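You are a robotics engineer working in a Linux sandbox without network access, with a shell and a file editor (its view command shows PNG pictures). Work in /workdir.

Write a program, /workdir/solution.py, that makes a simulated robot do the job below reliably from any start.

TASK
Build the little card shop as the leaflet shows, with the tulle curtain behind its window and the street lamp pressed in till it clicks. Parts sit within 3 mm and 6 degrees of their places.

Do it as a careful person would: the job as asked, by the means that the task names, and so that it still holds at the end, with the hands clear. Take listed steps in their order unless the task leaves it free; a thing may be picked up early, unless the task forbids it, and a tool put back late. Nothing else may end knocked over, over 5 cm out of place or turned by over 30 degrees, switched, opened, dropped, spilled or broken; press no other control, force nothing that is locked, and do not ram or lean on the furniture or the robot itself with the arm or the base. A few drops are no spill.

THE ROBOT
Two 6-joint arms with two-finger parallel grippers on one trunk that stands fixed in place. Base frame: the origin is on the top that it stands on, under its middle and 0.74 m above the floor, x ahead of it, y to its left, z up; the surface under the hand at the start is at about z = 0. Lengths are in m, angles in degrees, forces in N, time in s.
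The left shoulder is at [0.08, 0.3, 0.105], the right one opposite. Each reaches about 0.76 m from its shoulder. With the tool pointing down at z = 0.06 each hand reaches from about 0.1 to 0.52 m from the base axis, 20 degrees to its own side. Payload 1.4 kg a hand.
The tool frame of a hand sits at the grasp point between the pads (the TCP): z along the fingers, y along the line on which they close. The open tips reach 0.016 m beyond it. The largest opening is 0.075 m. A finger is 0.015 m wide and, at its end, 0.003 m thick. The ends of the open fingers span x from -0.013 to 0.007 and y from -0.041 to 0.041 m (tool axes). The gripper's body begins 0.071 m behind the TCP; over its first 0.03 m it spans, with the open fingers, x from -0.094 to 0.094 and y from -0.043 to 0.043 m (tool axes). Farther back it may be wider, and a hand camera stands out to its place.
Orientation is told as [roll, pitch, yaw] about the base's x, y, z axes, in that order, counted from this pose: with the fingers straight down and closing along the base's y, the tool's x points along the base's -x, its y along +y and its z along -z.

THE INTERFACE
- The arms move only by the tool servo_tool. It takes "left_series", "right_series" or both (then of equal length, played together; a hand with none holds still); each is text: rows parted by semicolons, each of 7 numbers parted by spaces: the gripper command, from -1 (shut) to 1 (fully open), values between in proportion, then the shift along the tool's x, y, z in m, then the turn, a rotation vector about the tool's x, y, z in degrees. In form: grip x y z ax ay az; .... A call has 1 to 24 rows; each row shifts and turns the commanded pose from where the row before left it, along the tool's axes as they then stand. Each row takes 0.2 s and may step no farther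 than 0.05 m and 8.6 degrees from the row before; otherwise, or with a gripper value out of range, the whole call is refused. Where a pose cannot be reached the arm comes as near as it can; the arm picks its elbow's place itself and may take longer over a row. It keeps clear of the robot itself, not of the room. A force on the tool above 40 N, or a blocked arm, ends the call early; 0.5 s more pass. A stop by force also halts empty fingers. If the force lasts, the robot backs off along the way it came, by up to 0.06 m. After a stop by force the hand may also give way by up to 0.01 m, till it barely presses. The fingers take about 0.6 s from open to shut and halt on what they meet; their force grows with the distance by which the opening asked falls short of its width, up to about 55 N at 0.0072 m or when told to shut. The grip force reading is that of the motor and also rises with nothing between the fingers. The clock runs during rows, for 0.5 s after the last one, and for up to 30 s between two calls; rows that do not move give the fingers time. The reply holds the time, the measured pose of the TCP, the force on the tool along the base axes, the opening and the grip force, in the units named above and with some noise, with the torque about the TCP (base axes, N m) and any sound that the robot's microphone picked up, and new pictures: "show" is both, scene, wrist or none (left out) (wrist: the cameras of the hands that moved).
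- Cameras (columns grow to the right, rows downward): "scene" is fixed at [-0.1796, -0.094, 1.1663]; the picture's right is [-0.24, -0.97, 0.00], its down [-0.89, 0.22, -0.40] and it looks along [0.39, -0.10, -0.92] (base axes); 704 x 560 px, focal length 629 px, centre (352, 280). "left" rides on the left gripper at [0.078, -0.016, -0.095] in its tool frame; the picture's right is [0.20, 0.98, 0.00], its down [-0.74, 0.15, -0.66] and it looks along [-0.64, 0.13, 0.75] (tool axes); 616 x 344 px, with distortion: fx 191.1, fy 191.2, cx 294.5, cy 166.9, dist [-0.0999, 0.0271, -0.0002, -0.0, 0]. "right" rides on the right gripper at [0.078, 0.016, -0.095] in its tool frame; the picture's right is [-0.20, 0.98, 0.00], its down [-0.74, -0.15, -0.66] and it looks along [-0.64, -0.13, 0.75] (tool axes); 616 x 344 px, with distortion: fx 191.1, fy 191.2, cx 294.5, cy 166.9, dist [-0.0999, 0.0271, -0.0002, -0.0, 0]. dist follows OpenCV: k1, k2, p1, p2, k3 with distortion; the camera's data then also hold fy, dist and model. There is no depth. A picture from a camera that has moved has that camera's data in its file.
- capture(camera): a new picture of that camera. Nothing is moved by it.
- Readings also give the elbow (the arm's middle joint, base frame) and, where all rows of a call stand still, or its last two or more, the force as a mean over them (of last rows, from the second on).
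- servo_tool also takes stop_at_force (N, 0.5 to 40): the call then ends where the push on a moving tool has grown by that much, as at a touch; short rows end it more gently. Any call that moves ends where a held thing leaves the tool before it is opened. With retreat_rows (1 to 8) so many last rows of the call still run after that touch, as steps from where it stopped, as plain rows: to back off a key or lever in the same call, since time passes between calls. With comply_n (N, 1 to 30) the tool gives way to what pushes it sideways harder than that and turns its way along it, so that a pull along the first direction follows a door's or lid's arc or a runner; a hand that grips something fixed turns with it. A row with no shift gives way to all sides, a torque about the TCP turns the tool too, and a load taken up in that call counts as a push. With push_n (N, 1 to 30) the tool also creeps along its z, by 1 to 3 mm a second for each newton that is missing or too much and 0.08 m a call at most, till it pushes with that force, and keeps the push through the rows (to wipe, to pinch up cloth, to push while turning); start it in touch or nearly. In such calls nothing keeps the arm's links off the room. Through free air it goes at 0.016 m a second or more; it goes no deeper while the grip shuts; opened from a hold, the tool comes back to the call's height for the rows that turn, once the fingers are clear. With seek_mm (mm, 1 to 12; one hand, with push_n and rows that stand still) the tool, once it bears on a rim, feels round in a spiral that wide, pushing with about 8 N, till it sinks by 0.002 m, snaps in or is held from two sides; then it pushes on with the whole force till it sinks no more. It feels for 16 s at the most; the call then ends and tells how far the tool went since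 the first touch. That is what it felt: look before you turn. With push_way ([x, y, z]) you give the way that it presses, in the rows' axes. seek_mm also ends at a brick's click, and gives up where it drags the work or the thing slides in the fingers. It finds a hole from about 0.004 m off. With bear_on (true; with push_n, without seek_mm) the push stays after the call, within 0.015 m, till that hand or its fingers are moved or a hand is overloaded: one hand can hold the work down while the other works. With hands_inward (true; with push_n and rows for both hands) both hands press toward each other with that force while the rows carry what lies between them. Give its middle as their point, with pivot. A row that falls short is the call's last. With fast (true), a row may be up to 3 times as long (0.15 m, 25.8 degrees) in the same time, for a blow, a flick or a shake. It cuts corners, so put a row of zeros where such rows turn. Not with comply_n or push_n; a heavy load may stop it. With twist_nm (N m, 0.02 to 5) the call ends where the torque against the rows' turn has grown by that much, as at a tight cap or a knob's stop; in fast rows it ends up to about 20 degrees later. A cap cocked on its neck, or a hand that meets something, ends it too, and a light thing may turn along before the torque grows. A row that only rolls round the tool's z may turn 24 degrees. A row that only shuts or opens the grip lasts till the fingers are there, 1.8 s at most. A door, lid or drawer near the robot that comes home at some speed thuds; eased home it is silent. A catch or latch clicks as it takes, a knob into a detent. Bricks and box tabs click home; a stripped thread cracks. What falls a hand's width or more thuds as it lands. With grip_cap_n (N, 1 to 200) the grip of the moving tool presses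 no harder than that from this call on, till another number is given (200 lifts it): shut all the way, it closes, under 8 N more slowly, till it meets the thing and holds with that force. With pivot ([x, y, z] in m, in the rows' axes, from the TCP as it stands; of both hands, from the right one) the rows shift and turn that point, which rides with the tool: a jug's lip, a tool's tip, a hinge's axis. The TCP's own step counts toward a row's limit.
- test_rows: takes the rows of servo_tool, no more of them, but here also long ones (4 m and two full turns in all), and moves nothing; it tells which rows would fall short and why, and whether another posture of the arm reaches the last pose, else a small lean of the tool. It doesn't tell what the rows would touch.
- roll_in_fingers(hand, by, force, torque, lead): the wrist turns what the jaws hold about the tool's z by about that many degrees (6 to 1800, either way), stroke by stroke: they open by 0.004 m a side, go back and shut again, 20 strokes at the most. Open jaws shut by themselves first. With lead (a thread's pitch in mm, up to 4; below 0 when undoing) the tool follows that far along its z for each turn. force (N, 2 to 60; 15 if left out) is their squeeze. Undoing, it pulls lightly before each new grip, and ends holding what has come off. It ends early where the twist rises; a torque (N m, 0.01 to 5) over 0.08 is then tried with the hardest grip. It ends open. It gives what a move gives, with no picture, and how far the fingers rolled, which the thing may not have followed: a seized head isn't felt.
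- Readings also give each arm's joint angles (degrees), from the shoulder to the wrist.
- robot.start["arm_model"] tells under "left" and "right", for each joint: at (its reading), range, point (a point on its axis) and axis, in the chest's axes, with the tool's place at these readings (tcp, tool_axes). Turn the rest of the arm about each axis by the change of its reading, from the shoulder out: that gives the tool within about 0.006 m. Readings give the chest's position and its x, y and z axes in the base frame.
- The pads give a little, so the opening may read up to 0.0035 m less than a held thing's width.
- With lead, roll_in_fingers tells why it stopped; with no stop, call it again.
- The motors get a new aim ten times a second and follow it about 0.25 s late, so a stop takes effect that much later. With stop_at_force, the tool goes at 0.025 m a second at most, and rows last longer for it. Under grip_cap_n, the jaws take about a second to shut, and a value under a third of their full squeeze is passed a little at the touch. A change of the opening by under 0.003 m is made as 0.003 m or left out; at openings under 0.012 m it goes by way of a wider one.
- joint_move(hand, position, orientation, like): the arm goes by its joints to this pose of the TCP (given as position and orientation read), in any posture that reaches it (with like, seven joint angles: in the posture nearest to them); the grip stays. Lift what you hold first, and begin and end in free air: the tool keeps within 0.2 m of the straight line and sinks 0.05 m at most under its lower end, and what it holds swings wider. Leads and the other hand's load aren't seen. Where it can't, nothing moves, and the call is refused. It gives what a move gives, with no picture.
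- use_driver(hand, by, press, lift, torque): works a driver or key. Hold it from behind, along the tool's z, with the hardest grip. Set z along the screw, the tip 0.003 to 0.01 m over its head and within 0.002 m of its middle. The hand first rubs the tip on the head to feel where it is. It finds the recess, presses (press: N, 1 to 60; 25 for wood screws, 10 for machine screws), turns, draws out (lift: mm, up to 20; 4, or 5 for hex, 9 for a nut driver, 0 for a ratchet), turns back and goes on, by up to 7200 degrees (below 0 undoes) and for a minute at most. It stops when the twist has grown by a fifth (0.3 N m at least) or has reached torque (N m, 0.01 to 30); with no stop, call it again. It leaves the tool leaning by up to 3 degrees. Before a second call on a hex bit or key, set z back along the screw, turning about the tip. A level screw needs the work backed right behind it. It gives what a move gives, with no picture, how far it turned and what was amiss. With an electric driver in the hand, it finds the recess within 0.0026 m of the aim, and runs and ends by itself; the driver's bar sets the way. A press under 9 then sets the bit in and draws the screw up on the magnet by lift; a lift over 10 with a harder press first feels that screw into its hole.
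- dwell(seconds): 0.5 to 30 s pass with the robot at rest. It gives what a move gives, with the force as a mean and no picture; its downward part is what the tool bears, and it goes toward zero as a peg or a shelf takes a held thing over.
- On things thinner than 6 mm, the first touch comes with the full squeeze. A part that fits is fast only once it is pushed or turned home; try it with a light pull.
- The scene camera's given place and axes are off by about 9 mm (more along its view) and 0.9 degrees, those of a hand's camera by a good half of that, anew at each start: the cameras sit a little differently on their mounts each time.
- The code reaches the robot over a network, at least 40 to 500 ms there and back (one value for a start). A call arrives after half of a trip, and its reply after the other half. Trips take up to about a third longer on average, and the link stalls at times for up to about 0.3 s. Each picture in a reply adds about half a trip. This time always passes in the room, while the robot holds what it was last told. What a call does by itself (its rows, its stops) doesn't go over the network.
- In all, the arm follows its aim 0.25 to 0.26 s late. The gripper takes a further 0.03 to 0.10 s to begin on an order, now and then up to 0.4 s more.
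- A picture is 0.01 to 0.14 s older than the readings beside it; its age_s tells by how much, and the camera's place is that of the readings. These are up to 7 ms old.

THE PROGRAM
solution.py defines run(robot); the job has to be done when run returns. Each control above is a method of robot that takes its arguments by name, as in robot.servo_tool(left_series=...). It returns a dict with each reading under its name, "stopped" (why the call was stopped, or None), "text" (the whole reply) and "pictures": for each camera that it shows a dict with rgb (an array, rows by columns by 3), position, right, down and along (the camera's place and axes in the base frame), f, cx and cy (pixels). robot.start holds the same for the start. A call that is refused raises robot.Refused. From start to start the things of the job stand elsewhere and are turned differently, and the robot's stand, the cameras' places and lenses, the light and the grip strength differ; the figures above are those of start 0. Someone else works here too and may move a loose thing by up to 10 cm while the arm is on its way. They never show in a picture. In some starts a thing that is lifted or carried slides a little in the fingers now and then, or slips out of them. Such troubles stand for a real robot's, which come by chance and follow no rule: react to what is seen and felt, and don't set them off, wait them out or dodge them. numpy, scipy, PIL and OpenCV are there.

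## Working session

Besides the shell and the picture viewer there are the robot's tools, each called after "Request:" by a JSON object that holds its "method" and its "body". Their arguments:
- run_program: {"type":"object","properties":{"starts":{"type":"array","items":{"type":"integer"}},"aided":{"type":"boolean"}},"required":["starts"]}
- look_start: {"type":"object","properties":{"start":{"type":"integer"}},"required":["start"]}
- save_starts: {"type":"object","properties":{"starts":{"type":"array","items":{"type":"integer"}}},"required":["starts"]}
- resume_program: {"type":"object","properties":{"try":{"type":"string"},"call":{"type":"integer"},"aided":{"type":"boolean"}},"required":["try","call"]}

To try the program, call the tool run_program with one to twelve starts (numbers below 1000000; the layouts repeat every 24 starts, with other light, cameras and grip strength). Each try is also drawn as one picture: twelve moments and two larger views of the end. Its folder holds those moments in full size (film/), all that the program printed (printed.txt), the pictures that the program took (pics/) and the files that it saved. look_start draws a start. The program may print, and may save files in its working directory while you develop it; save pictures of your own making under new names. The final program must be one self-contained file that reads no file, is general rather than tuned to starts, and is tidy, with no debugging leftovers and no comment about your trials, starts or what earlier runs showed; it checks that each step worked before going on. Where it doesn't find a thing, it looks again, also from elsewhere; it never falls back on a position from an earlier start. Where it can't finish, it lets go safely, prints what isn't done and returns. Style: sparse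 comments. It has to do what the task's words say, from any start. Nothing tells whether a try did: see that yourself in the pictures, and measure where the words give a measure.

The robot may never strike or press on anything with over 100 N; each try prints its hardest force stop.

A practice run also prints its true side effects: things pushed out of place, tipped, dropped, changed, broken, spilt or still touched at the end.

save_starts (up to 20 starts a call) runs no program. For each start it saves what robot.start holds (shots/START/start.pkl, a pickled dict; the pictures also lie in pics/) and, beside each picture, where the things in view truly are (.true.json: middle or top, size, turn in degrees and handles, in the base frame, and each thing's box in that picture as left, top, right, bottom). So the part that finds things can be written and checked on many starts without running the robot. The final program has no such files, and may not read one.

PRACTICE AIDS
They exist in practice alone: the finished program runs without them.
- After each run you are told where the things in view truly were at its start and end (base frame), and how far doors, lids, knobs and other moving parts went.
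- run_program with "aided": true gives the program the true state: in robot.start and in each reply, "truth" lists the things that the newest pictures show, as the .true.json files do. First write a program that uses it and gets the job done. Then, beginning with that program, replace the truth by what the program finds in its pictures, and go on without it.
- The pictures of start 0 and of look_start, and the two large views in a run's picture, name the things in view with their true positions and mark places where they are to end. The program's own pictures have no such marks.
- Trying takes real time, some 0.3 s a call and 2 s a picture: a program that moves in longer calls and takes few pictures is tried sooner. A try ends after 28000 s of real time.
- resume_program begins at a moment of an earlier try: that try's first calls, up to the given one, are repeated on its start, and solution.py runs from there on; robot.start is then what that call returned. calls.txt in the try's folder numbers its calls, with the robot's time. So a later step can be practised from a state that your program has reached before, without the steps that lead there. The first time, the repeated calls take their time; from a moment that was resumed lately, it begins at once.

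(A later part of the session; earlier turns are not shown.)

View /workdir/v/s0.png

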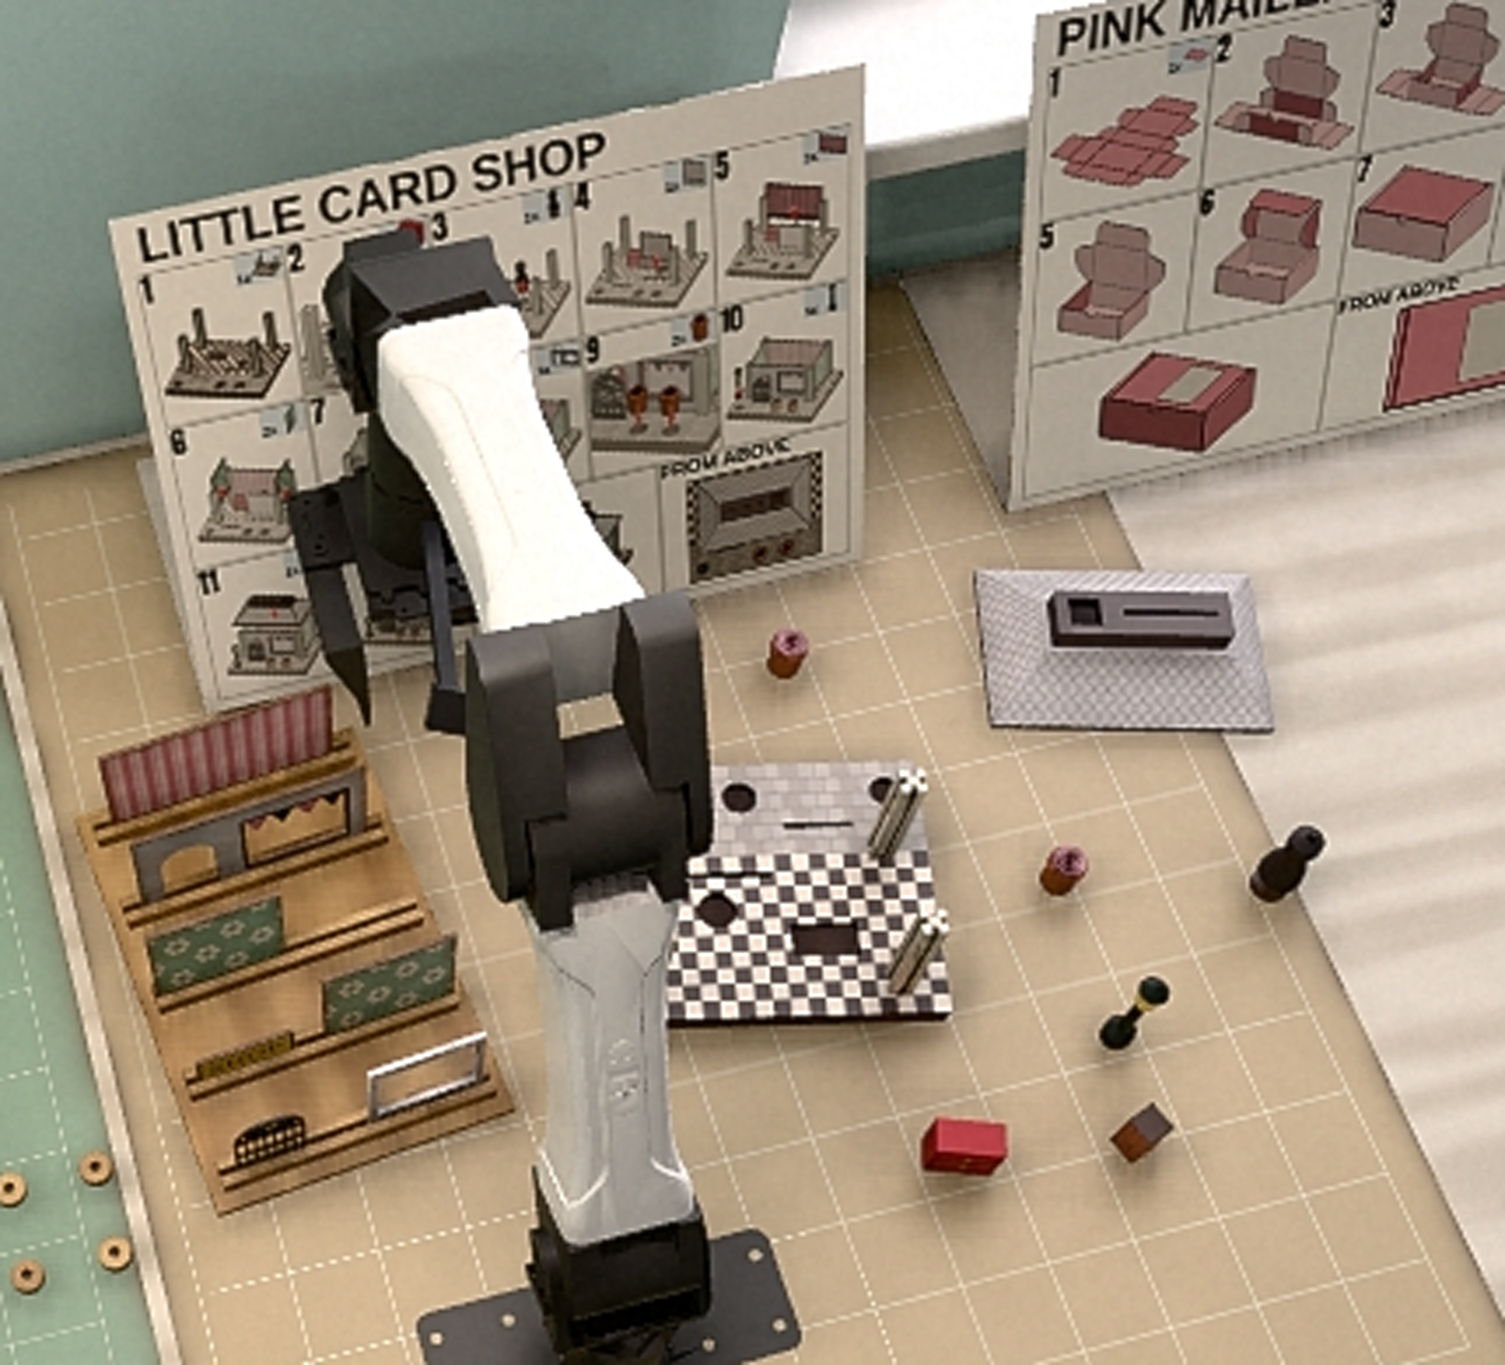

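View /workdir/v/scenes0.jpg

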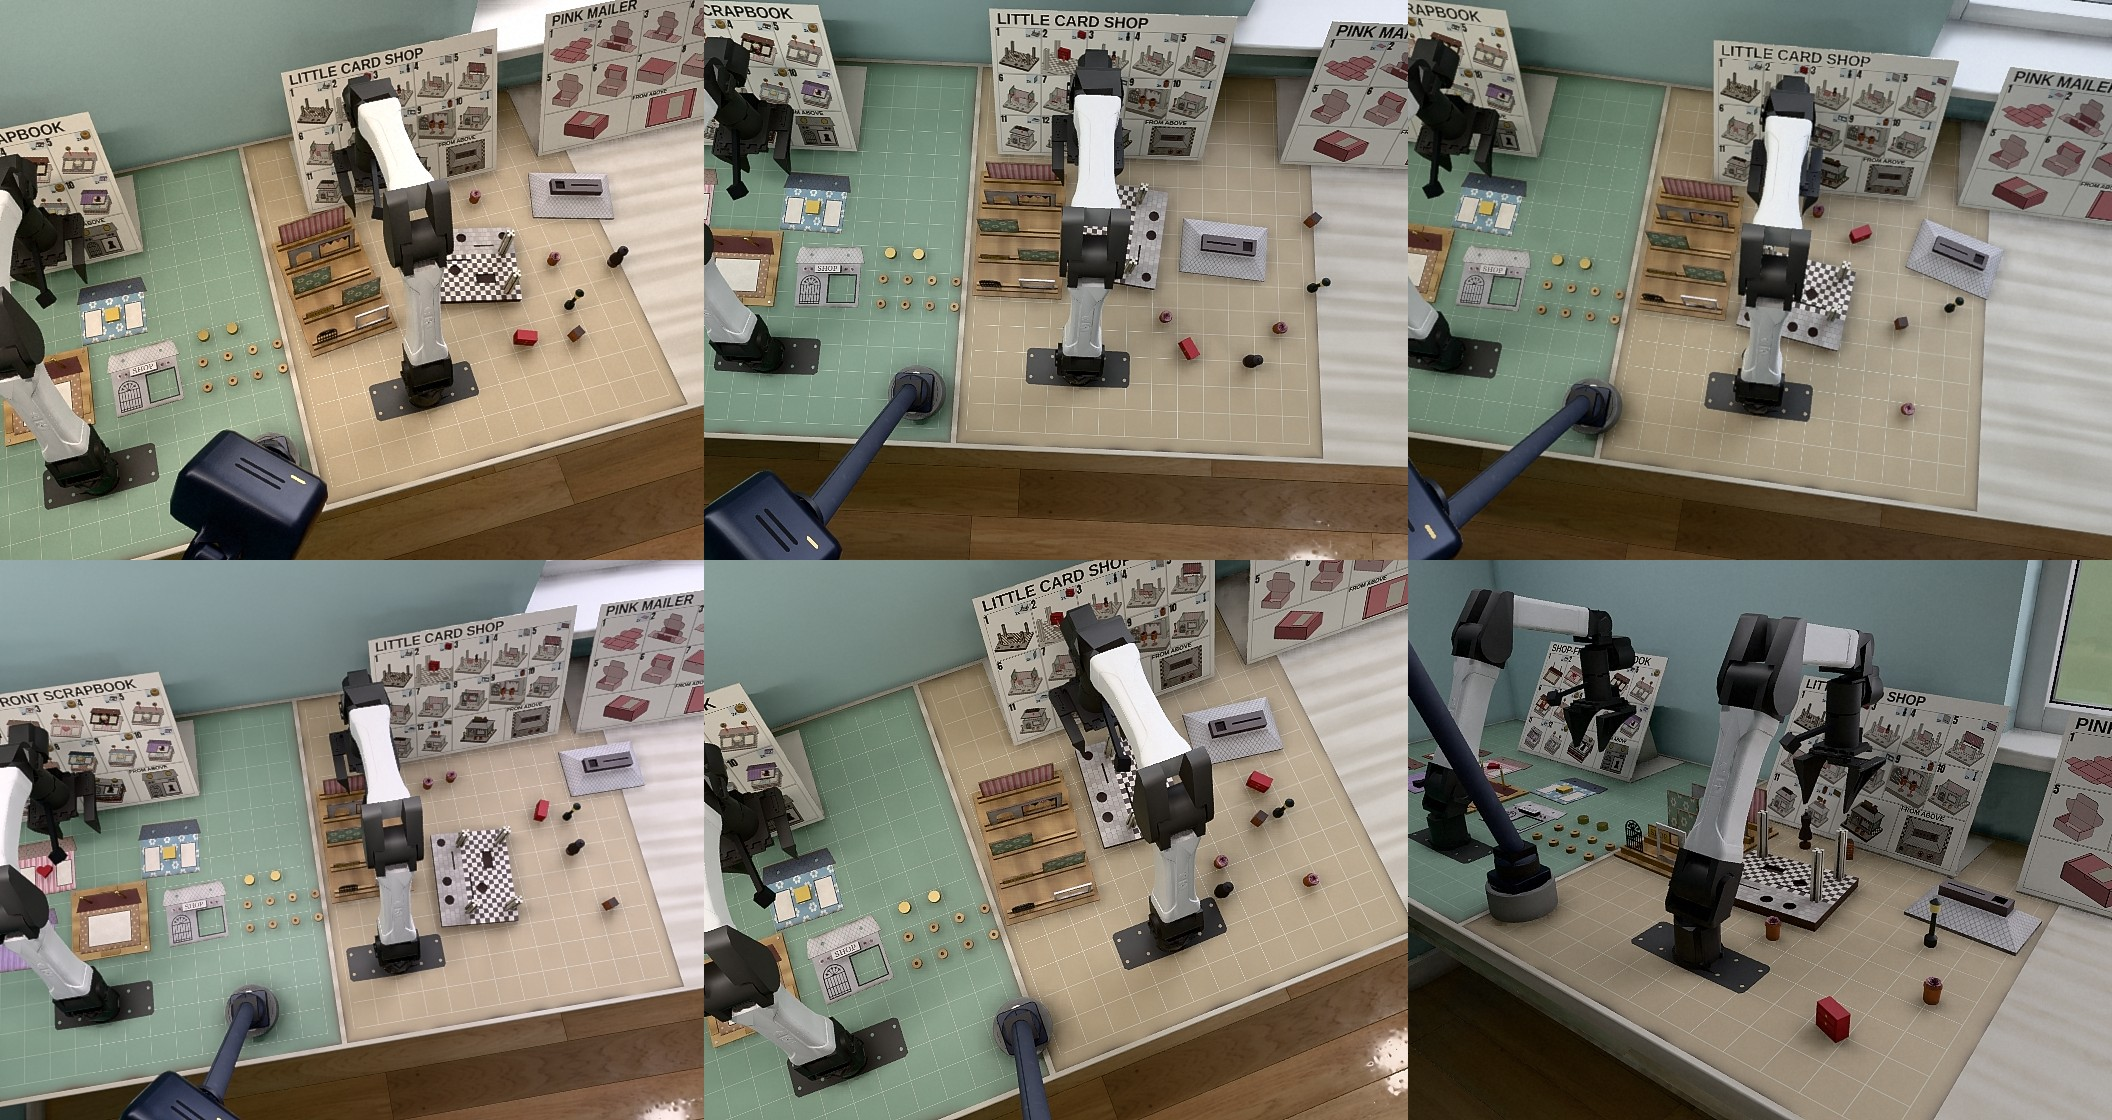

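View /workdir/v/scenes1.jpg

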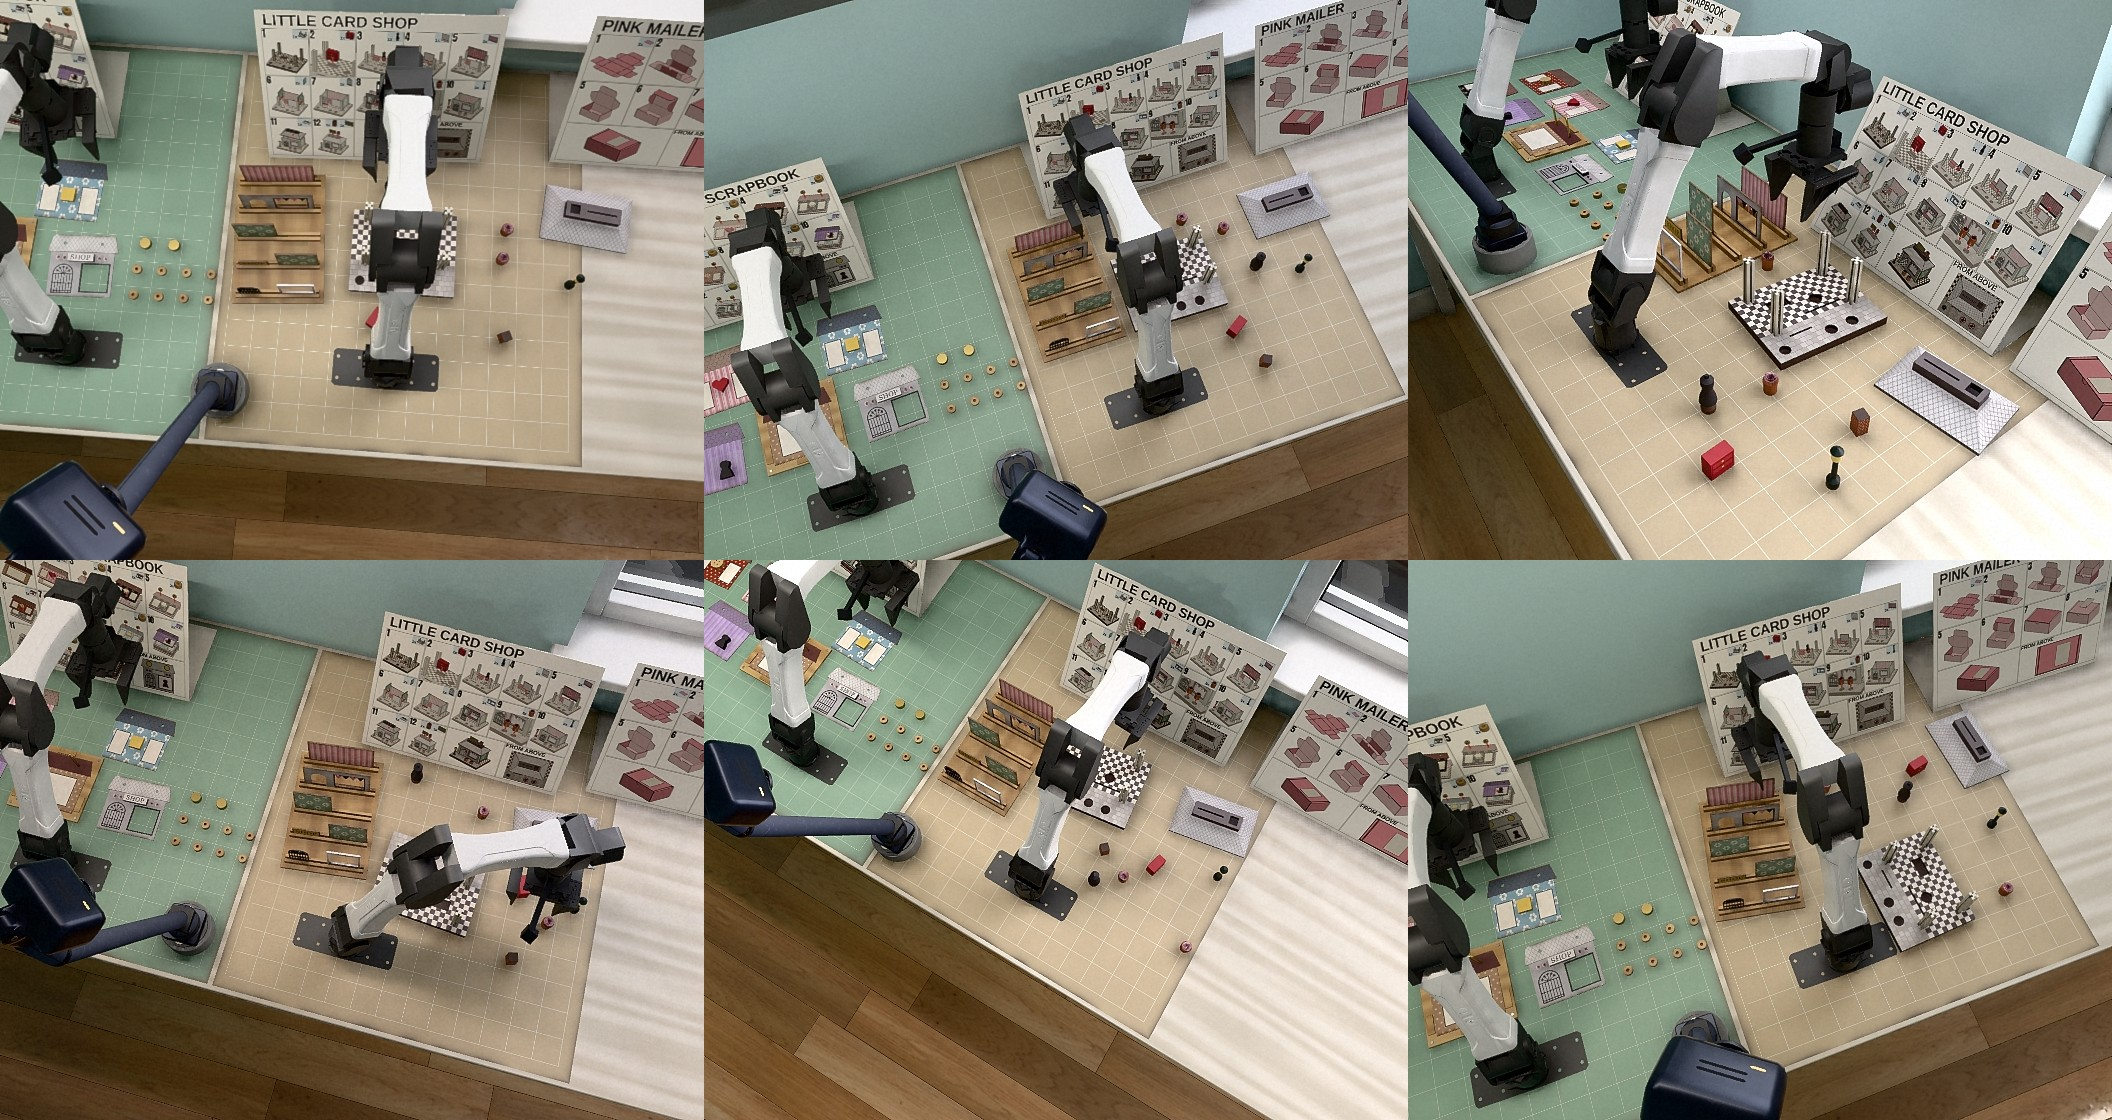

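```bash
cd /workdir; python3 -c "
import json,pickle,numpy as np
for i in range(28):
    T={}
    for c in ['scene','right','left']:
        for t in json.load(open(f'shots/{i}/pics/000_{c}.true.json'))['things']:
            T[(t['name'],tuple(t['centre']))]=t
    d=pickle.load(open(f'shots/{i}/start.pkl','rb'))
    p=d['pictures']['scene']
    print(i,'cam',p['position'].round(2),p['f'],p['rgb'].shape, 'wr',d['pictures']['right']['f'],d['pictures']['right']['cx'],d['pictures']['right']['cy'],d['pictures']['right']['dist'][:2], d['arm_model']['right']['point'][0], d['chest position'])
    s=''
    for k,t in sorted(T.items()):
        n=t['name'].split()[-1] if 'wall' not in t['name'] else t['name'].split()[1]
        if n=='page': continue
        s+=f\"{n}({t['centre'][0]*1000:.0f},{t['centre'][1]*1000:.0f},{t['yaw']:.0f}) \"
    print('   ',s)
"
```

```text
0 cam [-0.18 -0.09  1.17] 629.2 (560, 704, 3) wr 191.1 294.5 166.9 [-0.0999  0.0271] [0.06, -0.3, -0.0409] [-0.0001, -0.0001, 0.1049]
    gate(197,-149,-84) chimney(87,-613,20) roof(383,-730,74) form(214,-752,-139) pot(248,-633,-7) pot(427,-527,-77) counter(105,-516,70) lamp(149,-628,76) sign(253,-148,-84) front(370,-181,-84) plinth(283,-460,77) side(263,-232,-84) side(310,-147,-84) rear(426,-176,-84) curtain(207,-238,-84) 
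1 cam [-0.01 -0.26  1.19] 605.3 (560, 704, 3) wr 191.1 294.5 166.9 [-0.0999  0.0271] [0.06, -0.3, -0.0409] [-0.0001, -0.0001, 0.105]
    gate(210,-125,-90) chimney(372,-759,-132) roof(307,-584,-94) form(85,-629,-158) pot(152,-688,151) pot(164,-466,-161) counter(104,-511,31) lamp(235,-758,58) sign(266,-130,-90) front(379,-175,-90) plinth(328,-378,-7) side(267,-215,-90) side(323,-135,-90) rear(435,-175,-90) curtain(211,-215,-90) 
2 cam [-0.03 -0.31  1.18] 614.2 (560, 704, 3) wr 191.1 294.5 166.9 [-0.0999  0.0271] [0.06, -0.3, -0.0409] [0.0, 0.0001, 0.105]
    gate(212,-78,-90) chimney(233,-552,106) leaflet(581,-356,-87) roof(381,-652,-106) pot(73,-577,152) pot(440,-370,174) counter(402,-458,118) lamp(277,-646,87) sign(268,-83,-90) front(382,-128,-90) plinth(256,-348,-97) side(270,-168,-90) side(326,-88,-90) rear(438,-128,-90) curtain(214,-168,-90) 
3 cam [-0.05 -0.2   1.25] 595.9 (560, 704, 3) wr 191.1 294.5 166.9 [-0.0999  0.0271] [0.06, -0.3, -0.0409] [0.0, -0.0, 0.1051]
    gate(210,-225,-90) chimney(96,-761,21) roof(401,-835,90) form(224,-716,14) pot(424,-438,-68) pot(432,-492,-14) counter(321,-671,-24) lamp(302,-727,119) sign(266,-230,-90) front(379,-275,-90) plinth(200,-493,176) side(323,-235,-90) stand(322,-275,-90) rear(435,-275,-90) curtain(211,-315,-90) 
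4 cam [ 0.02 -0.06  1.16] 645.2 (560, 704, 3) wr 191.1 294.5 166.9 [-0.0999  0.0271] [0.06, -0.3, -0.0409] [0.0001, 0.0001, 0.1052]
    gate(189,-69,-95) chimney(195,-534,122) roof(374,-565,82) form(95,-414,62) pot(57,-574,-46) pot(145,-435,-12) counter(260,-564,-137) lamp(194,-576,107) sign(245,-79,-95) front(354,-133,-95) plinth(337,-335,175) side(239,-164,-95) side(301,-89,-95) rear(410,-138,-95) curtain(183,-159,-95) 
5 cam [-0.5  -0.8   0.51] 649.4 (560, 704, 3) wr 191.1 294.5 166.9 [-0.0999  0.0271] [0.06, -0.3, -0.0409] [0.0002, 0.0002, 0.1051]
    gate(218,-20,-92) chimney(444,-319,-46) roof(374,-571,-94) form(436,-237,81) pot(155,-595,168) pot(155,-358,-4) counter(36,-523,68) lamp(271,-547,110) sign(273,-26,-92) front(385,-75,-92) plinth(273,-293,-85) side(272,-111,-92) side(331,-33,-92) rear(441,-77,-92) curtain(216,-110,-92) 
6 cam [-0.01 -0.25  1.2 ] 631.8 (560, 704, 3) wr 191.1 294.5 166.9 [-0.0999  0.0271] [0.06, -0.3, -0.0409] [0.0, 0.0, 0.1053]
    gate(185,-36,-86) chimney(136,-518,112) roof(382,-674,83) form(417,-288,30) pot(286,-510,-66) pot(344,-517,39) counter(154,-274,148) lamp(246,-641,111) sign(242,-37,-86) front(358,-74,-86) plinth(285,-320,-90) side(249,-122,-86) side(299,-38,-86) rear(414,-70,-86) curtain(193,-125,-86) 
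7 cam [-0.16 -0.04  1.5 ] 769.3 (560, 704, 3) wr 191.1 294.5 166.9 [-0.0999  0.0271] [0.06, -0.3, -0.0409] [0.0001, -0.0001, 0.1052]
    gate(215,-150,-90) chimney(58,-530,61) roof(365,-708,-90) form(254,-595,125) pot(352,-561,-112) pot(399,-486,-54) counter(142,-502,-58) lamp(219,-680,113) sign(271,-155,-90) front(385,-200,-90) plinth(277,-409,-91) side(273,-240,-90) side(329,-160,-90) rear(441,-200,-90) curtain(217,-240,-90) 
8 cam [-0.2  -1.01  0.72] 656.9 (560, 704, 3) wr 191.1 294.5 166.9 [-0.0999  0.0271] [0.06, -0.3, -0.0409] [0.0, -0.0001, 0.105]
    chimney(242,-647,78) roof(381,-678,-81) form(99,-497,-52) pot(188,-522,76) pot(355,-295,-101) counter(56,-584,4) lamp(158,-689,80) sign(266,-130,-90) front(379,-175,-90) plinth(331,-431,-6) side(267,-215,-90) side(323,-135,-90) stand(322,-175,-90) rear(435,-175,-90) curtain(211,-215,-90) 
9 cam [-0.24 -0.4   1.48] 769.3 (560, 704, 3) wr 191.1 294.5 166.9 [-0.0999  0.0271] [0.06, -0.3, -0.0409] [-0.0, -0.0001, 0.105]
    gate(193,-168,-83) chimney(106,-619,105) roof(377,-656,96) form(432,-353,96) pot(193,-672,-58) pot(388,-504,126) counter(253,-611,20) lamp(237,-720,117) sign(249,-167,-83) front(367,-199,-83) plinth(214,-430,85) side(260,-251,-83) side(306,-165,-83) rear(422,-192,-83) curtain(204,-258,-83) 
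10 cam [-0.17 -0.52  1.46] 696.2 (560, 704, 3) wr 191.1 294.5 166.9 [-0.0999  0.0271] [0.06, -0.3, -0.0409] [-0.0, 0.0001, 0.1051]
    gate(178,-33,-90) chimney(205,-397,-136) roof(384,-570,-81) form(134,-412,-51) pot(108,-644,75) pot(172,-462,-80) counter(229,-509,165) lamp(277,-634,67) sign(234,-38,-90) front(348,-83,-90) plinth(335,-303,-83) side(236,-123,-90) side(292,-43,-90) rear(404,-82,-90) curtain(180,-123,-90) 
11 cam [-0.14 -0.05  1.19] 633.8 (560, 704, 3) wr 191.1 294.5 166.9 [-0.0999  0.0271] [0.06, -0.3, -0.0409] [0.0001, 0.0, 0.1049]
    gate(212,-134,-100) chimney(313,-429,-14) roof(388,-728,-176) form(324,-545,112) pot(69,-646,105) pot(399,-400,-37) counter(377,-600,103) lamp(206,-692,98) sign(267,-149,-100) front(370,-213,-100) plinth(132,-477,-176) side(253,-233,-100) side(322,-164,-100) rear(425,-223,-100) curtain(198,-223,-100) 
12 cam [-0.21 -0.31  1.16] 667.3 (560, 704, 3) wr 191.1 294.5 166.9 [-0.0999  0.0271] [0.06, -0.3, -0.0409] [0.0001, -0.0001, 0.1051]
    gate(126,-89,-79) chimney(463,-427,-75) roof(404,-667,83) form(355,-542,-26) pot(166,-528,-15) pot(434,-155,-84) counter(160,-627,163) lamp(242,-620,92) sign(182,-83,-79) front(302,-105,-79) plinth(334,-369,99) side(200,-166,-79) side(240,-76,-79) rear(357,-94,-79) curtain(145,-177,-79) 
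13 cam [-0.05 -0.54  1.12] 663.0 (560, 704, 3) wr 191.1 294.5 166.9 [-0.0999  0.0271] [0.06, -0.3, -0.0409] [0.0, 0.0001, 0.1049]
    gate(132,-82,-86) chimney(99,-483,58) roof(356,-628,92) form(202,-498,89) pot(104,-547,-58) pot(439,-253,-157) counter(158,-549,-147) lamp(221,-658,72) sign(188,-83,-86) front(304,-121,-86) plinth(293,-381,180) side(195,-168,-86) side(245,-85,-86) rear(360,-118,-86) curtain(139,-171,-86) 
14 cam [ 0.01 -0.44  1.12] 686.6 (560, 704, 3) wr 191.1 294.5 166.9 [-0.0999  0.0271] [0.06, -0.3, -0.0409] [-0.0001, -0.0002, 0.105]
    gate(217,-21,-101) leaflet(601,-279,-89) roof(401,-570,-101) form(457,-283,-130) pot(220,-555,-166) pot(446,-353,-65) counter(149,-429,40) lamp(180,-514,90) sign(271,-37,-101) front(374,-104,-101) plinth(300,-352,84) side(256,-121,-101) side(327,-54,-101) rear(428,-115,-101) curtain(201,-110,-101) 
15 cam [-0.1   0.02  1.15] 573.5 (560, 704, 3) wr 191.1 294.5 166.9 [-0.0999  0.0271] [0.06, -0.3, -0.0409] [-0.0, 0.0, 0.105]
    gate(181,-137,-89) chimney(5,-734,-146) roof(405,-597,-83) form(43,-624,74) pot(70,-480,-83) pot(303,-560,-71) counter(377,-722,162) lamp(270,-686,112) sign(238,-141,-89) front(351,-185,-89) plinth(282,-385,8) side(240,-226,-89) side(295,-146,-89) rear(407,-185,-89) curtain(184,-227,-89) 
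16 cam [-0.2  -0.04  1.41] 769.3 (560, 704, 3) wr 191.1 294.5 166.9 [-0.0999  0.0271] [0.06, -0.3, -0.0409] [0.0002, 0.0, 0.1051]
    gate(202,-23,-95) chimney(37,-470,79) roof(394,-521,-85) form(101,-535,69) pot(39,-577,21) pot(217,-511,149) counter(161,-373,-172) lamp(372,-637,81) sign(257,-33,-95) front(366,-87,-95) plinth(332,-299,-14) side(251,-117,-95) side(314,-43,-95) rear(422,-92,-95) curtain(195,-113,-95) 
17 cam [-0.09 -0.93  0.89] 681.9 (560, 704, 3) wr 191.1 294.5 166.9 [-0.0999  0.0271] [0.06, -0.3, -0.0409] [-0.0001, -0.0001, 0.1051]
    chimney(167,-595,-125) roof(401,-667,-101) form(115,-422,-75) pot(249,-582,-36) pot(438,-411,-67) counter(177,-658,44) lamp(238,-680,68) sign(263,-147,-90) front(377,-193,-90) plinth(279,-433,-88) side(264,-232,-90) side(321,-153,-90) stand(319,-193,-90) rear(432,-193,-90) curtain(208,-232,-90) 
18 cam [ 0.01 -0.18  1.17] 640.6 (560, 704, 3) wr 191.1 294.5 166.9 [-0.0999  0.0271] [0.06, -0.3, -0.0409] [0.0, -0.0001, 0.1053]
    gate(182,-39,-90) chimney(200,-638,-88) roof(371,-538,-103) form(415,-226,-60) pot(102,-519,14) pot(394,-332,5) counter(134,-439,119) lamp(204,-559,82) sign(238,-44,-90) front(351,-89,-90) plinth(285,-320,-90) side(239,-129,-90) side(296,-49,-90) rear(407,-90,-90) curtain(183,-129,-90) 
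19 cam [-0.04 -0.06  1.23] 649.1 (560, 704, 3) wr 191.1 294.5 166.9 [-0.0999  0.0271] [0.06, -0.3, -0.0409] [-0.0001, -0.0001, 0.105]
    gate(211,-130,-90) chimney(398,-527,-108) roof(378,-708,-112) form(351,-535,-87) pot(75,-446,72) pot(220,-594,44) counter(80,-637,1) lamp(248,-757,56) sign(267,-134,-90) front(381,-179,-90) plinth(258,-393,-95) side(269,-219,-90) side(324,-139,-90) rear(437,-178,-90) curtain(213,-220,-90) 
20 cam [-0.09 -0.6   1.41] 769.3 (560, 704, 3) wr 191.1 294.5 166.9 [-0.0999  0.0271] [0.06, -0.3, -0.0409] [0.0001, -0.0001, 0.1051]
    gate(210,-25,-90) chimney(110,-573,64) roof(386,-553,-101) form(205,-467,144) pot(265,-654,-98) pot(428,-275,162) counter(143,-487,-103) lamp(245,-536,80) sign(266,-30,-90) front(379,-75,-90) plinth(258,-311,70) side(267,-115,-90) side(323,-35,-90) rear(435,-75,-90) curtain(211,-115,-90) 
21 cam [-0.18 -0.16  1.14] 672.9 (560, 704, 3) wr 191.1 294.5 166.9 [-0.0999  0.0271] [0.06, -0.3, -0.0409] [0.0001, -0.0001, 0.1049]
    gate(210,-25,-90) chimney(243,-496,43) roof(391,-582,-106) form(130,-427,17) pot(138,-532,-159) pot(188,-624,58) counter(190,-549,100) lamp(181,-496,113) sign(266,-30,-90) front(379,-75,-90) plinth(324,-297,-29) side(267,-115,-90) side(323,-35,-90) rear(435,-75,-90) curtain(211,-115,-90) 
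22 cam [-0.09 -0.23  1.22] 580.4 (560, 704, 3) wr 191.1 294.5 166.9 [-0.0999  0.0271] [0.06, -0.3, -0.0409] [-0.0, -0.0, 0.1053]
    gate(218,-217,-91) chimney(244,-685,101) roof(361,-741,-92) form(173,-736,47) pot(107,-539,146) pot(316,-863,-178) counter(14,-796,36) lamp(146,-829,77) sign(274,-223,-91) front(387,-269,-91) plinth(349,-503,-67) side(331,-229,-91) stand(329,-269,-91) rear(443,-270,-91) curtain(218,-307,-91) 
23 cam [-0.25 -0.25  1.51] 740.6 (560, 704, 3) wr 191.1 294.5 166.9 [-0.0999  0.0271] [0.06, -0.3, -0.0409] [0.0003, -0.0001, 0.1051]
    gate(160,-227,-87) chimney(213,-750,-115) roof(380,-658,-65) form(53,-827,86) pot(87,-754,-105) pot(363,-438,54) counter(199,-827,60) lamp(260,-851,119) sign(216,-230,-87) front(332,-269,-87) plinth(155,-528,-172) side(222,-314,-87) side(274,-232,-87) rear(388,-267,-87) curtain(166,-317,-87) 
24 cam [-0.1  -0.11  1.2 ] 627.2 (560, 704, 3) wr 191.1 294.5 166.9 [-0.0999  0.0271] [0.06, -0.3, -0.0409] [0.0, -0.0001, 0.1051]
    gate(197,-149,-84) chimney(87,-613,20) roof(383,-730,74) form(214,-752,-139) pot(248,-633,-7) pot(427,-527,-77) counter(105,-516,70) lamp(149,-628,76) sign(253,-148,-84) front(370,-181,-84) plinth(283,-460,77) side(263,-232,-84) side(310,-147,-84) rear(426,-176,-84) curtain(207,-238,-84) 
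25 cam [-0.32 -0.29  1.46] 769.3 (560, 704, 3) wr 191.1 294.5 166.9 [-0.0999  0.0271] [0.06, -0.3, -0.0409] [0.0, 0.0001, 0.1051]
    gate(210,-125,-90) chimney(372,-759,-132) roof(307,-584,-94) form(85,-629,-158) pot(152,-688,151) pot(164,-466,-161) counter(104,-511,31) lamp(235,-758,58) sign(266,-130,-90) front(379,-175,-90) plinth(328,-378,-7) side(267,-215,-90) side(323,-135,-90) rear(435,-175,-90) curtain(211,-215,-90) 
26 cam [-0.23 -0.48  1.46] 769.3 (560, 704, 3) wr 191.1 294.5 166.9 [-0.0999  0.0271] [0.06, -0.3, -0.0409] [0.0001, -0.0, 0.1049]
    gate(212,-78,-90) chimney(233,-552,106) leaflet(581,-356,-87) roof(381,-652,-106) pot(73,-577,152) pot(440,-370,174) counter(402,-458,118) lamp(277,-646,87) sign(268,-83,-90) front(382,-128,-90) plinth(256,-348,-97) side(270,-168,-90) side(326,-88,-90) rear(438,-128,-90) curtain(214,-168,-90) 
27 cam [-0.12 -0.12  1.22] 622.7 (560, 704, 3) wr 191.1 294.5 166.9 [-0.0999  0.0271] [0.06, -0.3, -0.0409] [-0.0002, 0.0001, 0.1048]
    gate(210,-225,-90) chimney(96,-761,21) roof(401,-835,90) form(224,-716,14) pot(424,-438,-68) pot(432,-492,-14) counter(321,-671,-24) lamp(302,-727,119) sign(266,-230,-90) front(379,-275,-90) plinth(200,-493,176) side(267,-315,-90) side(323,-235,-90) stand(322,-275,-90) rear(435,-275,-90) curtain(211,-315,-90) 
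```

```bash
cd /workdir; cat > kin0.py <<'E'
import pickle,numpy as np
from scipy.spatial.transform import Rotation as Ro
np.set_printoptions(precision=4,suppress=True,linewidth=150)
for s in [0,9,5]:
    d=pickle.load(open(f'shots/{s}/start.pkl','rb'))
    m=d['arm_model']['right']
    at=np.array(m['at']);P=np.array(m['point']);A=np.array(m['axis']);tcp=np.array(m['tcp']);R=np.array(m['tool_axes']).T
    ref=np.array([0,0,0,90,90,90,0.])
    for j in range(7):
        if j==2: continue
        Q=Ro.from_rotvec(A[j]/np.linalg.norm(A[j])*np.radians(ref[j]-at[j])).as_matrix()
        for k in range(j+1,7):
            P[k]=Q@(P[k]-P[j])+P[j];A[k]=Q@A[k]
        tcp=Q@(tcp-P[j])+P[j];R=Q@R
    print(at);print(np.hstack([P,A]));print(tcp);print(R)
E
python3 kin0.py; pip list 2>/dev/null | head -50; which gcc g++ cc clang
```

```text
[ 0.44 26.25  0.   73.57 81.63 89.63  0.5 ]
[[ 0.06   -0.3    -0.0409  0.      0.      1.    ]
 [ 0.08   -0.3     0.     -0.      1.      0.    ]
 [ 0.08   -0.3     0.      0.      0.      0.    ]
 [ 0.08   -0.3     0.264  -0.      1.     -0.    ]
 [ 0.325  -0.3     0.324  -0.      1.      0.    ]
 [ 0.3645 -0.3     0.2501 -1.0001 -0.      0.0001]
 [ 0.325  -0.3     0.2148 -0.      0.     -1.    ]]
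[ 0.281  -0.3     0.0837]
[[-1.     -0.     -0.    ]
 [-0.      1.      0.    ]
 [ 0.      0.0001 -1.    ]]
[-62.13  21.63   0.    80.21  77.78  90.61 -61.92]
[[ 0.06   -0.3    -0.0409  0.      0.      1.    ]
 [ 0.08   -0.3     0.      0.0001  1.      0.    ]
 [ 0.08   -0.3     0.      0.      0.      0.    ]
 [ 0.08   -0.2999  0.264   0.0001  1.     -0.    ]
 [ 0.325  -0.3     0.324   0.0001  1.     -0.    ]
 [ 0.3645 -0.3     0.2501 -1.      0.0001 -0.0001]
 [ 0.325  -0.3     0.2147  0.0001  0.0001 -1.    ]]
[ 0.281  -0.2999  0.0837]
[[-1.      0.0001  0.0001]
 [ 0.0001  1.      0.0001]
 [-0.0001  0.0001 -1.    ]]
[ 0.46 26.22  0.   73.62 81.83 89.57  0.51]
[[ 0.06   -0.3    -0.0409  0.      0.      1.    ]
 [ 0.08   -0.3     0.      0.      1.      0.    ]
 [ 0.08   -0.3     0.      0.      0.      0.    ]
 [ 0.0799 -0.3     0.264   0.      1.      0.    ]
 [ 0.325  -0.3     0.324   0.      1.     -0.    ]
 [ 0.3645 -0.3     0.25   -1.      0.     -0.0001]
 [ 0.325  -0.3001  0.2148  0.0001 -0.0001 -1.    ]]
[ 0.281  -0.3     0.0837]
[[-1.     -0.0001  0.0001]
 [-0.0001  1.     -0.0001]
 [-0.0001 -0.     -1.    ]]which: no gcc in (/usr/local/sbin:/usr/local/bin:/usr/sbin:/usr/bin:/sbin:/bin)
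which: no g++ in (/usr/local/sbin:/usr/local/bin:/usr/sbin:/usr/bin:/sbin:/bin)
which: no cc in (/usr/local/sbin:/usr/local/bin:/usr/sbin:/usr/bin:/sbin:/bin)
which: no clang in (/usr/local/sbin:/usr/local/bin:/usr/sbin:/usr/bin:/sbin:/bin)
```

```bash
cd /workdir; python3 -c "
import json,glob
seen=set()
for f in sorted(glob.glob('shots/*/pics/*.true.json')):
    for t in json.load(open(f))['things']:
        if t['name'] not in seen:
            seen.add(t['name']);print(f,t)
"; grep -l leaflet shots/*/pics/*.true.json; python3 -c "
import pkgutil;print(sorted(m.name for m in pkgutil.iter_modules() if 'site-packages' in str(m.module_finder)))"; python3 --version
```

```text
shots/0/pics/000_left.true.json {'name': 'shop plinth', 'centre': [0.283, -0.46, 0.051], 'size': [0.2, 0.16, 0.101], 'yaw': 77.0, 'tilt': 0, 'foot_top_z': [0.0, 0.101]}
shots/0/pics/000_left.true.json {'name': 'striped rear wall', 'centre': [0.426, -0.176, 0.048], 'size': [0.137, 0.003, 0.084], 'yaw': -84.0, 'tilt': 2, 'foot_top_z': [0.006, 0.09]}
shots/0/pics/000_left.true.json {'name': 'short side wall', 'centre': [0.263, -0.232, 0.048], 'size': [0.077, 0.003, 0.084], 'yaw': -84.0, 'tilt': 2, 'foot_top_z': [0.006, 0.09]}
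shots/0/pics/000_left.true.json {'name': 'shop front wall', 'centre': [0.37, -0.181, 0.048], 'size': [0.137, 0.003, 0.084], 'yaw': -84.0, 'tilt': 2, 'foot_top_z': [0.006, 0.09]}
shots/0/pics/000_left.true.json {'name': 'tulle curtain', 'centre': [0.207, -0.238, 0.045], 'size': [0.066, 0.003, 0.078], 'yaw': -84.0, 'tilt': 2, 'foot_top_z': [0.006, 0.084]}
shots/0/pics/000_left.true.json {'name': 'arched gate', 'centre': [0.197, -0.149, 0.04], 'size': [0.04, 0.003, 0.068], 'yaw': -84.0, 'tilt': 0, 'foot_top_z': [0.006, 0.074]}
shots/0/pics/000_left.true.json {'name': 'little dress form', 'centre': [0.214, -0.752, 0.035], 'size': [0.026, 0.026, 0.07], 'yaw': -139.0, 'tilt': 0, 'foot_top_z': [0.0, 0.07]}
shots/0/pics/000_left.true.json {'name': 'little shop counter', 'centre': [0.105, -0.516, 0.017], 'size': [0.038, 0.02, 0.034], 'yaw': 70.0, 'tilt': 0, 'foot_top_z': [0.0, 0.034]}
shots/0/pics/000_left.true.json {'name': 'little rose pot', 'centre': [0.427, -0.527, 0.016], 'size': [0.023, 0.023, 0.032], 'yaw': -77.0, 'tilt': 0, 'foot_top_z': [0.0, 0.032]}
shots/0/pics/000_left.true.json {'name': 'lattice roof', 'centre': [0.383, -0.73, 0.023], 'size': [0.17, 0.11, 0.046], 'yaw': 74.0, 'tilt': 0, 'foot_top_z': [0.0, 0.046]}
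shots/0/pics/000_left.true.json {'name': 'roof sign', 'centre': [0.253, -0.148, 0.024], 'size': [0.056, 0.003, 0.036], 'yaw': -84.0, 'tilt': 0, 'foot_top_z': [0.006, 0.042]}
shots/0/pics/000_left.true.json {'name': 'brick chimney', 'centre': [0.087, -0.613, 0.017], 'size': [0.018, 0.018, 0.034], 'yaw': 20.0, 'tilt': 0, 'foot_top_z': [0.0, 0.034]}
shots/0/pics/000_left.true.json {'name': 'little street lamp', 'centre': [0.149, -0.628, 0.038], 'size': [0.018, 0.018, 0.076], 'yaw': 76.0, 'tilt': 0, 'foot_top_z': [0.0, 0.076]}
shots/0/pics/000_left.true.json {'name': 'blue house page', 'centre': [0.37, 0.245, 0.005], 'size': [0.138, 0.122, 0.011], 'yaw': -92.0, 'tilt': 0, 'foot_top_z': [0.0, 0.011], 'box': [171, -14, 330, 126]}
shots/14/pics/000_left.true.json {'name': 'card shop leaflet', 'centre': [0.601, -0.279, 0.133], 'size': [0.42, 0.193, 0.265], 'yaw': -89.0, 'tilt': 0, 'foot_top_z': [0.0, 0.265], 'box': [-44, 107, 93, 226]}
shots/17/pics/000_left.true.json {'name': 'slotted panel stand', 'centre': [0.319, -0.193, 0.009], 'size': [0.176, 0.26, 0.018], 'yaw': -90.0, 'tilt': 0, 'foot_top_z': [0.0, 0.018]}
shots/22/pics/000_left.true.json {'name': 'pink house page', 'centre': [0.37, 0.415, 0.005], 'size': [0.138, 0.122, 0.011], 'yaw': -88.0, 'tilt': 0, 'foot_top_z': [0.0, 0.011], 'box': [334, 12, 489, 143]}
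shots/14/pics/000_left.true.json
shots/14/pics/000_right.true.json
shots/14/pics/000_scene.true.json
shots/2/pics/000_left.true.json
shots/2/pics/000_right.true.json
shots/2/pics/000_scene.true.json
shots/26/pics/000_left.true.json
shots/26/pics/000_right.true.json
shots/26/pics/000_scene.true.json
['OpenGL', 'PIL', 'absl', 'etils', 'fsspec', 'glfw', 'importlib_resources', 'mujoco', 'numpy', 'scipy', 'typing_extensions', 'zipp']
Python 3.13.15
```

Request:
{"method": "look_start", "body": {"start": 8}}

```text
t: 0.0
left_position: [0.3975, 0.2954, 0.1151]
left_orientation: [-0.4, 0.8, -0.1]
left_ft_force: [0.2, -1.0, -0.1]
left_wrist_torque: [-0.01, 0.01, 0.01]
left_finger_gap: 0.075
left_grip_force: 0.0
left_joint angles: [0.5, 25.3, 0.0, 75.9, 79.6, 89.6, 0.4]
left_elbow: [0.1931, 0.299, 0.344]
right_position: [0.3972, -0.2961, 0.1202]
right_orientation: [0.2, 1.8, 0.0]
right_ft_force: [0.7, 0.6, -0.3]
right_wrist_torque: [-0.01, 0.01, -0.03]
right_finger_gap: 0.075
right_grip_force: 0.0
right_joint angles: [0.5, 26.2, 0.0, 73.5, 82.0, 89.8, 0.5]
right_elbow: [0.1971, -0.299, 0.3419]
chest position: [0.0, -0.0001, 0.105]
chest axes: [[1.0, 0.0, 0.0], [0.0, 1.0, 0.0], [0.0, 0.0, 1.0]]
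pictures: runs/003_start8/pics/000_scene.png, runs/003_start8/pics/000_right.png, runs/003_start8/pics/000_left.png
```

View /workdir/runs/003_start8/pics/000_scene.png

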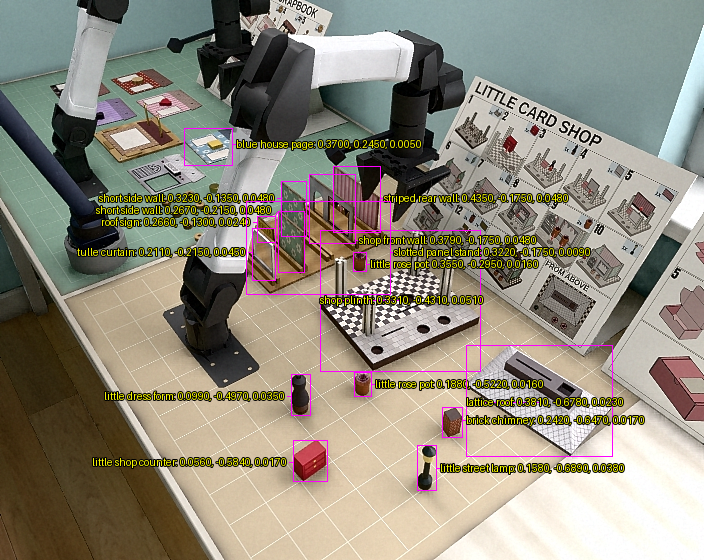

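```bash
cd /workdir; mkdir -p dev; cat > dev/base0.py <<'E'
import math, time, pickle
import numpy as np, cv2
from scipy.spatial.transform import Rotation as Ro
np.set_printoptions(precision=4,suppress=True,linewidth=170)
DOWN=np.diag([-1.,1.,-1.])
def rot(v): return cv2.Rodrigues(np.asarray(v,float))[0]
def rvec(R): return Ro.from_matrix(R).as_rotvec()
def Rz(d): return rot([0,0,math.radians(d)])
def Ry(d): return rot([0,math.radians(d),0])
def Rx(d): return rot([math.radians(d),0,0])
def pose(R,p):
    T=np.eye(4);T[:3,:3]=R;T[:3,3]=p;return T
def inv(T): return pose(T[:3,:3].T,-T[:3,:3].T@T[:3,3])
JP=np.array([[.06,-.3,0],[.08,-.3,.105],[.08,-.3,.369],[.325,-.3,.429],[.3645,-.3,.355],[.325,-.3,.3198]])
JA=np.array([[0,0,1],[0,1,0],[0,1,0],[0,1,0],[-1,0,0],[0,0,-1.]])
Q0=np.array([0,0,90,90,90,0.]);T0=pose(DOWN,[.281,-.3,.1887])
LO=np.array([-148,-88,2,-88,2,-118.]);HI=np.array([173,118,175,88,178,118.])
def fk(q,jac=False):
    T=np.eye(4);ps=[];ax=[]
    for j in range(6):
        ps.append(T[:3,:3]@JP[j]+T[:3,3]);ax.append(T[:3,:3]@JA[j])
        R=rot(JA[j]*math.radians(q[j]-Q0[j]));T=T@pose(R,JP[j]-R@JP[j])
    T=T@T0
    if not jac: return T
    ps=np.array(ps);ax=np.array(ax)
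    return T,np.vstack([np.cross(ax,T[:3,3]-ps).T,ax.T])
def ik(T,q=None):
    if q is None:
        a=math.degrees(math.atan2(T[1,3]+.3,T[0,3]-.06));q=np.array([a,15,90,70,90,0.])
    q=np.array(q,float)
    for i in range(60):
        F,J=fk(q,True);e=np.r_[T[:3,3]-F[:3,3],rvec(T[:3,:3]@F[:3,:3].T)]
        if np.abs(e).max()<1e-6: break
        d=np.degrees(np.linalg.solve(J.T@J+1e-6*np.eye(6),J.T@e));q+=d*min(1,20/np.abs(d).max())
    return q,(min((q-LO).min(),(HI-q).min()) if np.abs(e).max()<1e-4 else -99)
def read(r):
    o=r['right_orientation'];return pose(Rz(o[2])@Ry(o[1])@Rx(o[0])@DOWN,r['right_position'])
def joints(r): return np.array(r['right_joint angles'])[[0,1,3,4,5,6]]
def show(T):
    return np.r_[T[:3,3]*1000,Ro.from_matrix(T[:3,:3]@DOWN).as_euler('xyz',degrees=True)].round(1)
class Arm:
    def __init__(s,robot):
        s.robot=robot;s.r=robot.start;s.cmd=read(s.r);s.grip=1.;s.log=[]
    def rows(s,T,step=.03,turn=7.,n=None):
        A=s.cmd;w=rvec(A[:3,:3].T@T[:3,:3]);d=T[:3,3]-A[:3,3]
        n=n or max(1,math.ceil(max(np.linalg.norm(d)/step,np.degrees(np.linalg.norm(w))/turn)))
        out=[];P=A
        for i in range(1,n+1):
            N=pose(A[:3,:3]@rot(w*i/n),A[:3,3]+d*i/n);D=inv(P)@N;P=N
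            out.append('%.3f %.5f %.5f %.5f %.3f %.3f %.3f'%(s.grip,*D[:3,3],*np.degrees(rvec(D[:3,:3]))))
        return out
    def go(s,T,step=.03,turn=7.,still=0,**kw):
        rows=s.rows(T,step,turn)+['%.3f 0 0 0 0 0 0'%s.grip]*still
        for i in range(0,len(rows),24):
            s.r=s.robot.servo_tool(right_series=';'.join(rows[i:i+24]),**kw)
            if s.r['stopped']: print('STOP',s.r['stopped']);break
        s.cmd=T
        return s.r
    def pic(s,cam='right',tag=''):
        r=s.robot.capture(camera=cam);p=dict(r['pictures'][cam]);p['tag']=tag;p['cam']=cam;p['q']=joints(s.r);p['T']=read(s.r);p['cmd']=s.cmd;p['truth']=r.get('truth');p['gap']=s.r['right_finger_gap']
        s.log.append(p);return p
    def save(s): pickle.dump(s.log,open('log.pkl','wb'))
E
cat > dev/e1.py <<'E'
def run(robot):
    a=Arm(robot)
    print(show(a.cmd),show(fk(joints(a.r))))
    for i in range(2):
        a.go(a.cmd);print('zero',show(read(a.r)))
    print(a.r['text']);print(a.r.keys())
    for i in range(4):
        T=a.cmd.copy();T[2,3]+=.005;a.go(T);print('up',show(T),show(read(a.r)),a.r['right_ft_force'])
    def at(x,y,z,pitch,yaw=0,roll=0,tag=''):
        T=pose(Rz(yaw)@Ry(-pitch)@Rx(roll)@DOWN,[x,y,z]);q,m=ik(T,joints(a.r))
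        if m<0: print('unreachable',show(T),q);return
        a.go(T);print(show(T),show(read(a.r)),q.round(1),joints(a.r),a.r['right_ft_force'],a.r['t'])
        if tag is not None: a.pic(tag=tag)
    at(.40,-.3,.2,40,tag=None)
    for z,x,p in [(.27,.53,62),(.19,.49,55),(.13,.465,48)]:
        ys=[-.21,-.31,-.41,-.5]
        for y in (ys if z!=.19 else ys[::-1]): at(x,y,z,p)
    at(.40,-.4,.22,40,tag=None)
    at(.36,-.34,.2,15)
    at(.33,-.34,.15,0)
    at(.30,-.34,.15,0)
    at(.27,-.34,.14,-5)
    at(.3,-.3,.15,5,yaw=60)
    at(.3,-.4,.15,5,yaw=-60)
    r=robot.capture(camera='scene');print(r.keys(),r['text'])
    a.save()
E
cat dev/base0.py dev/e1.py > solution.py
```

```text
(no output)
```

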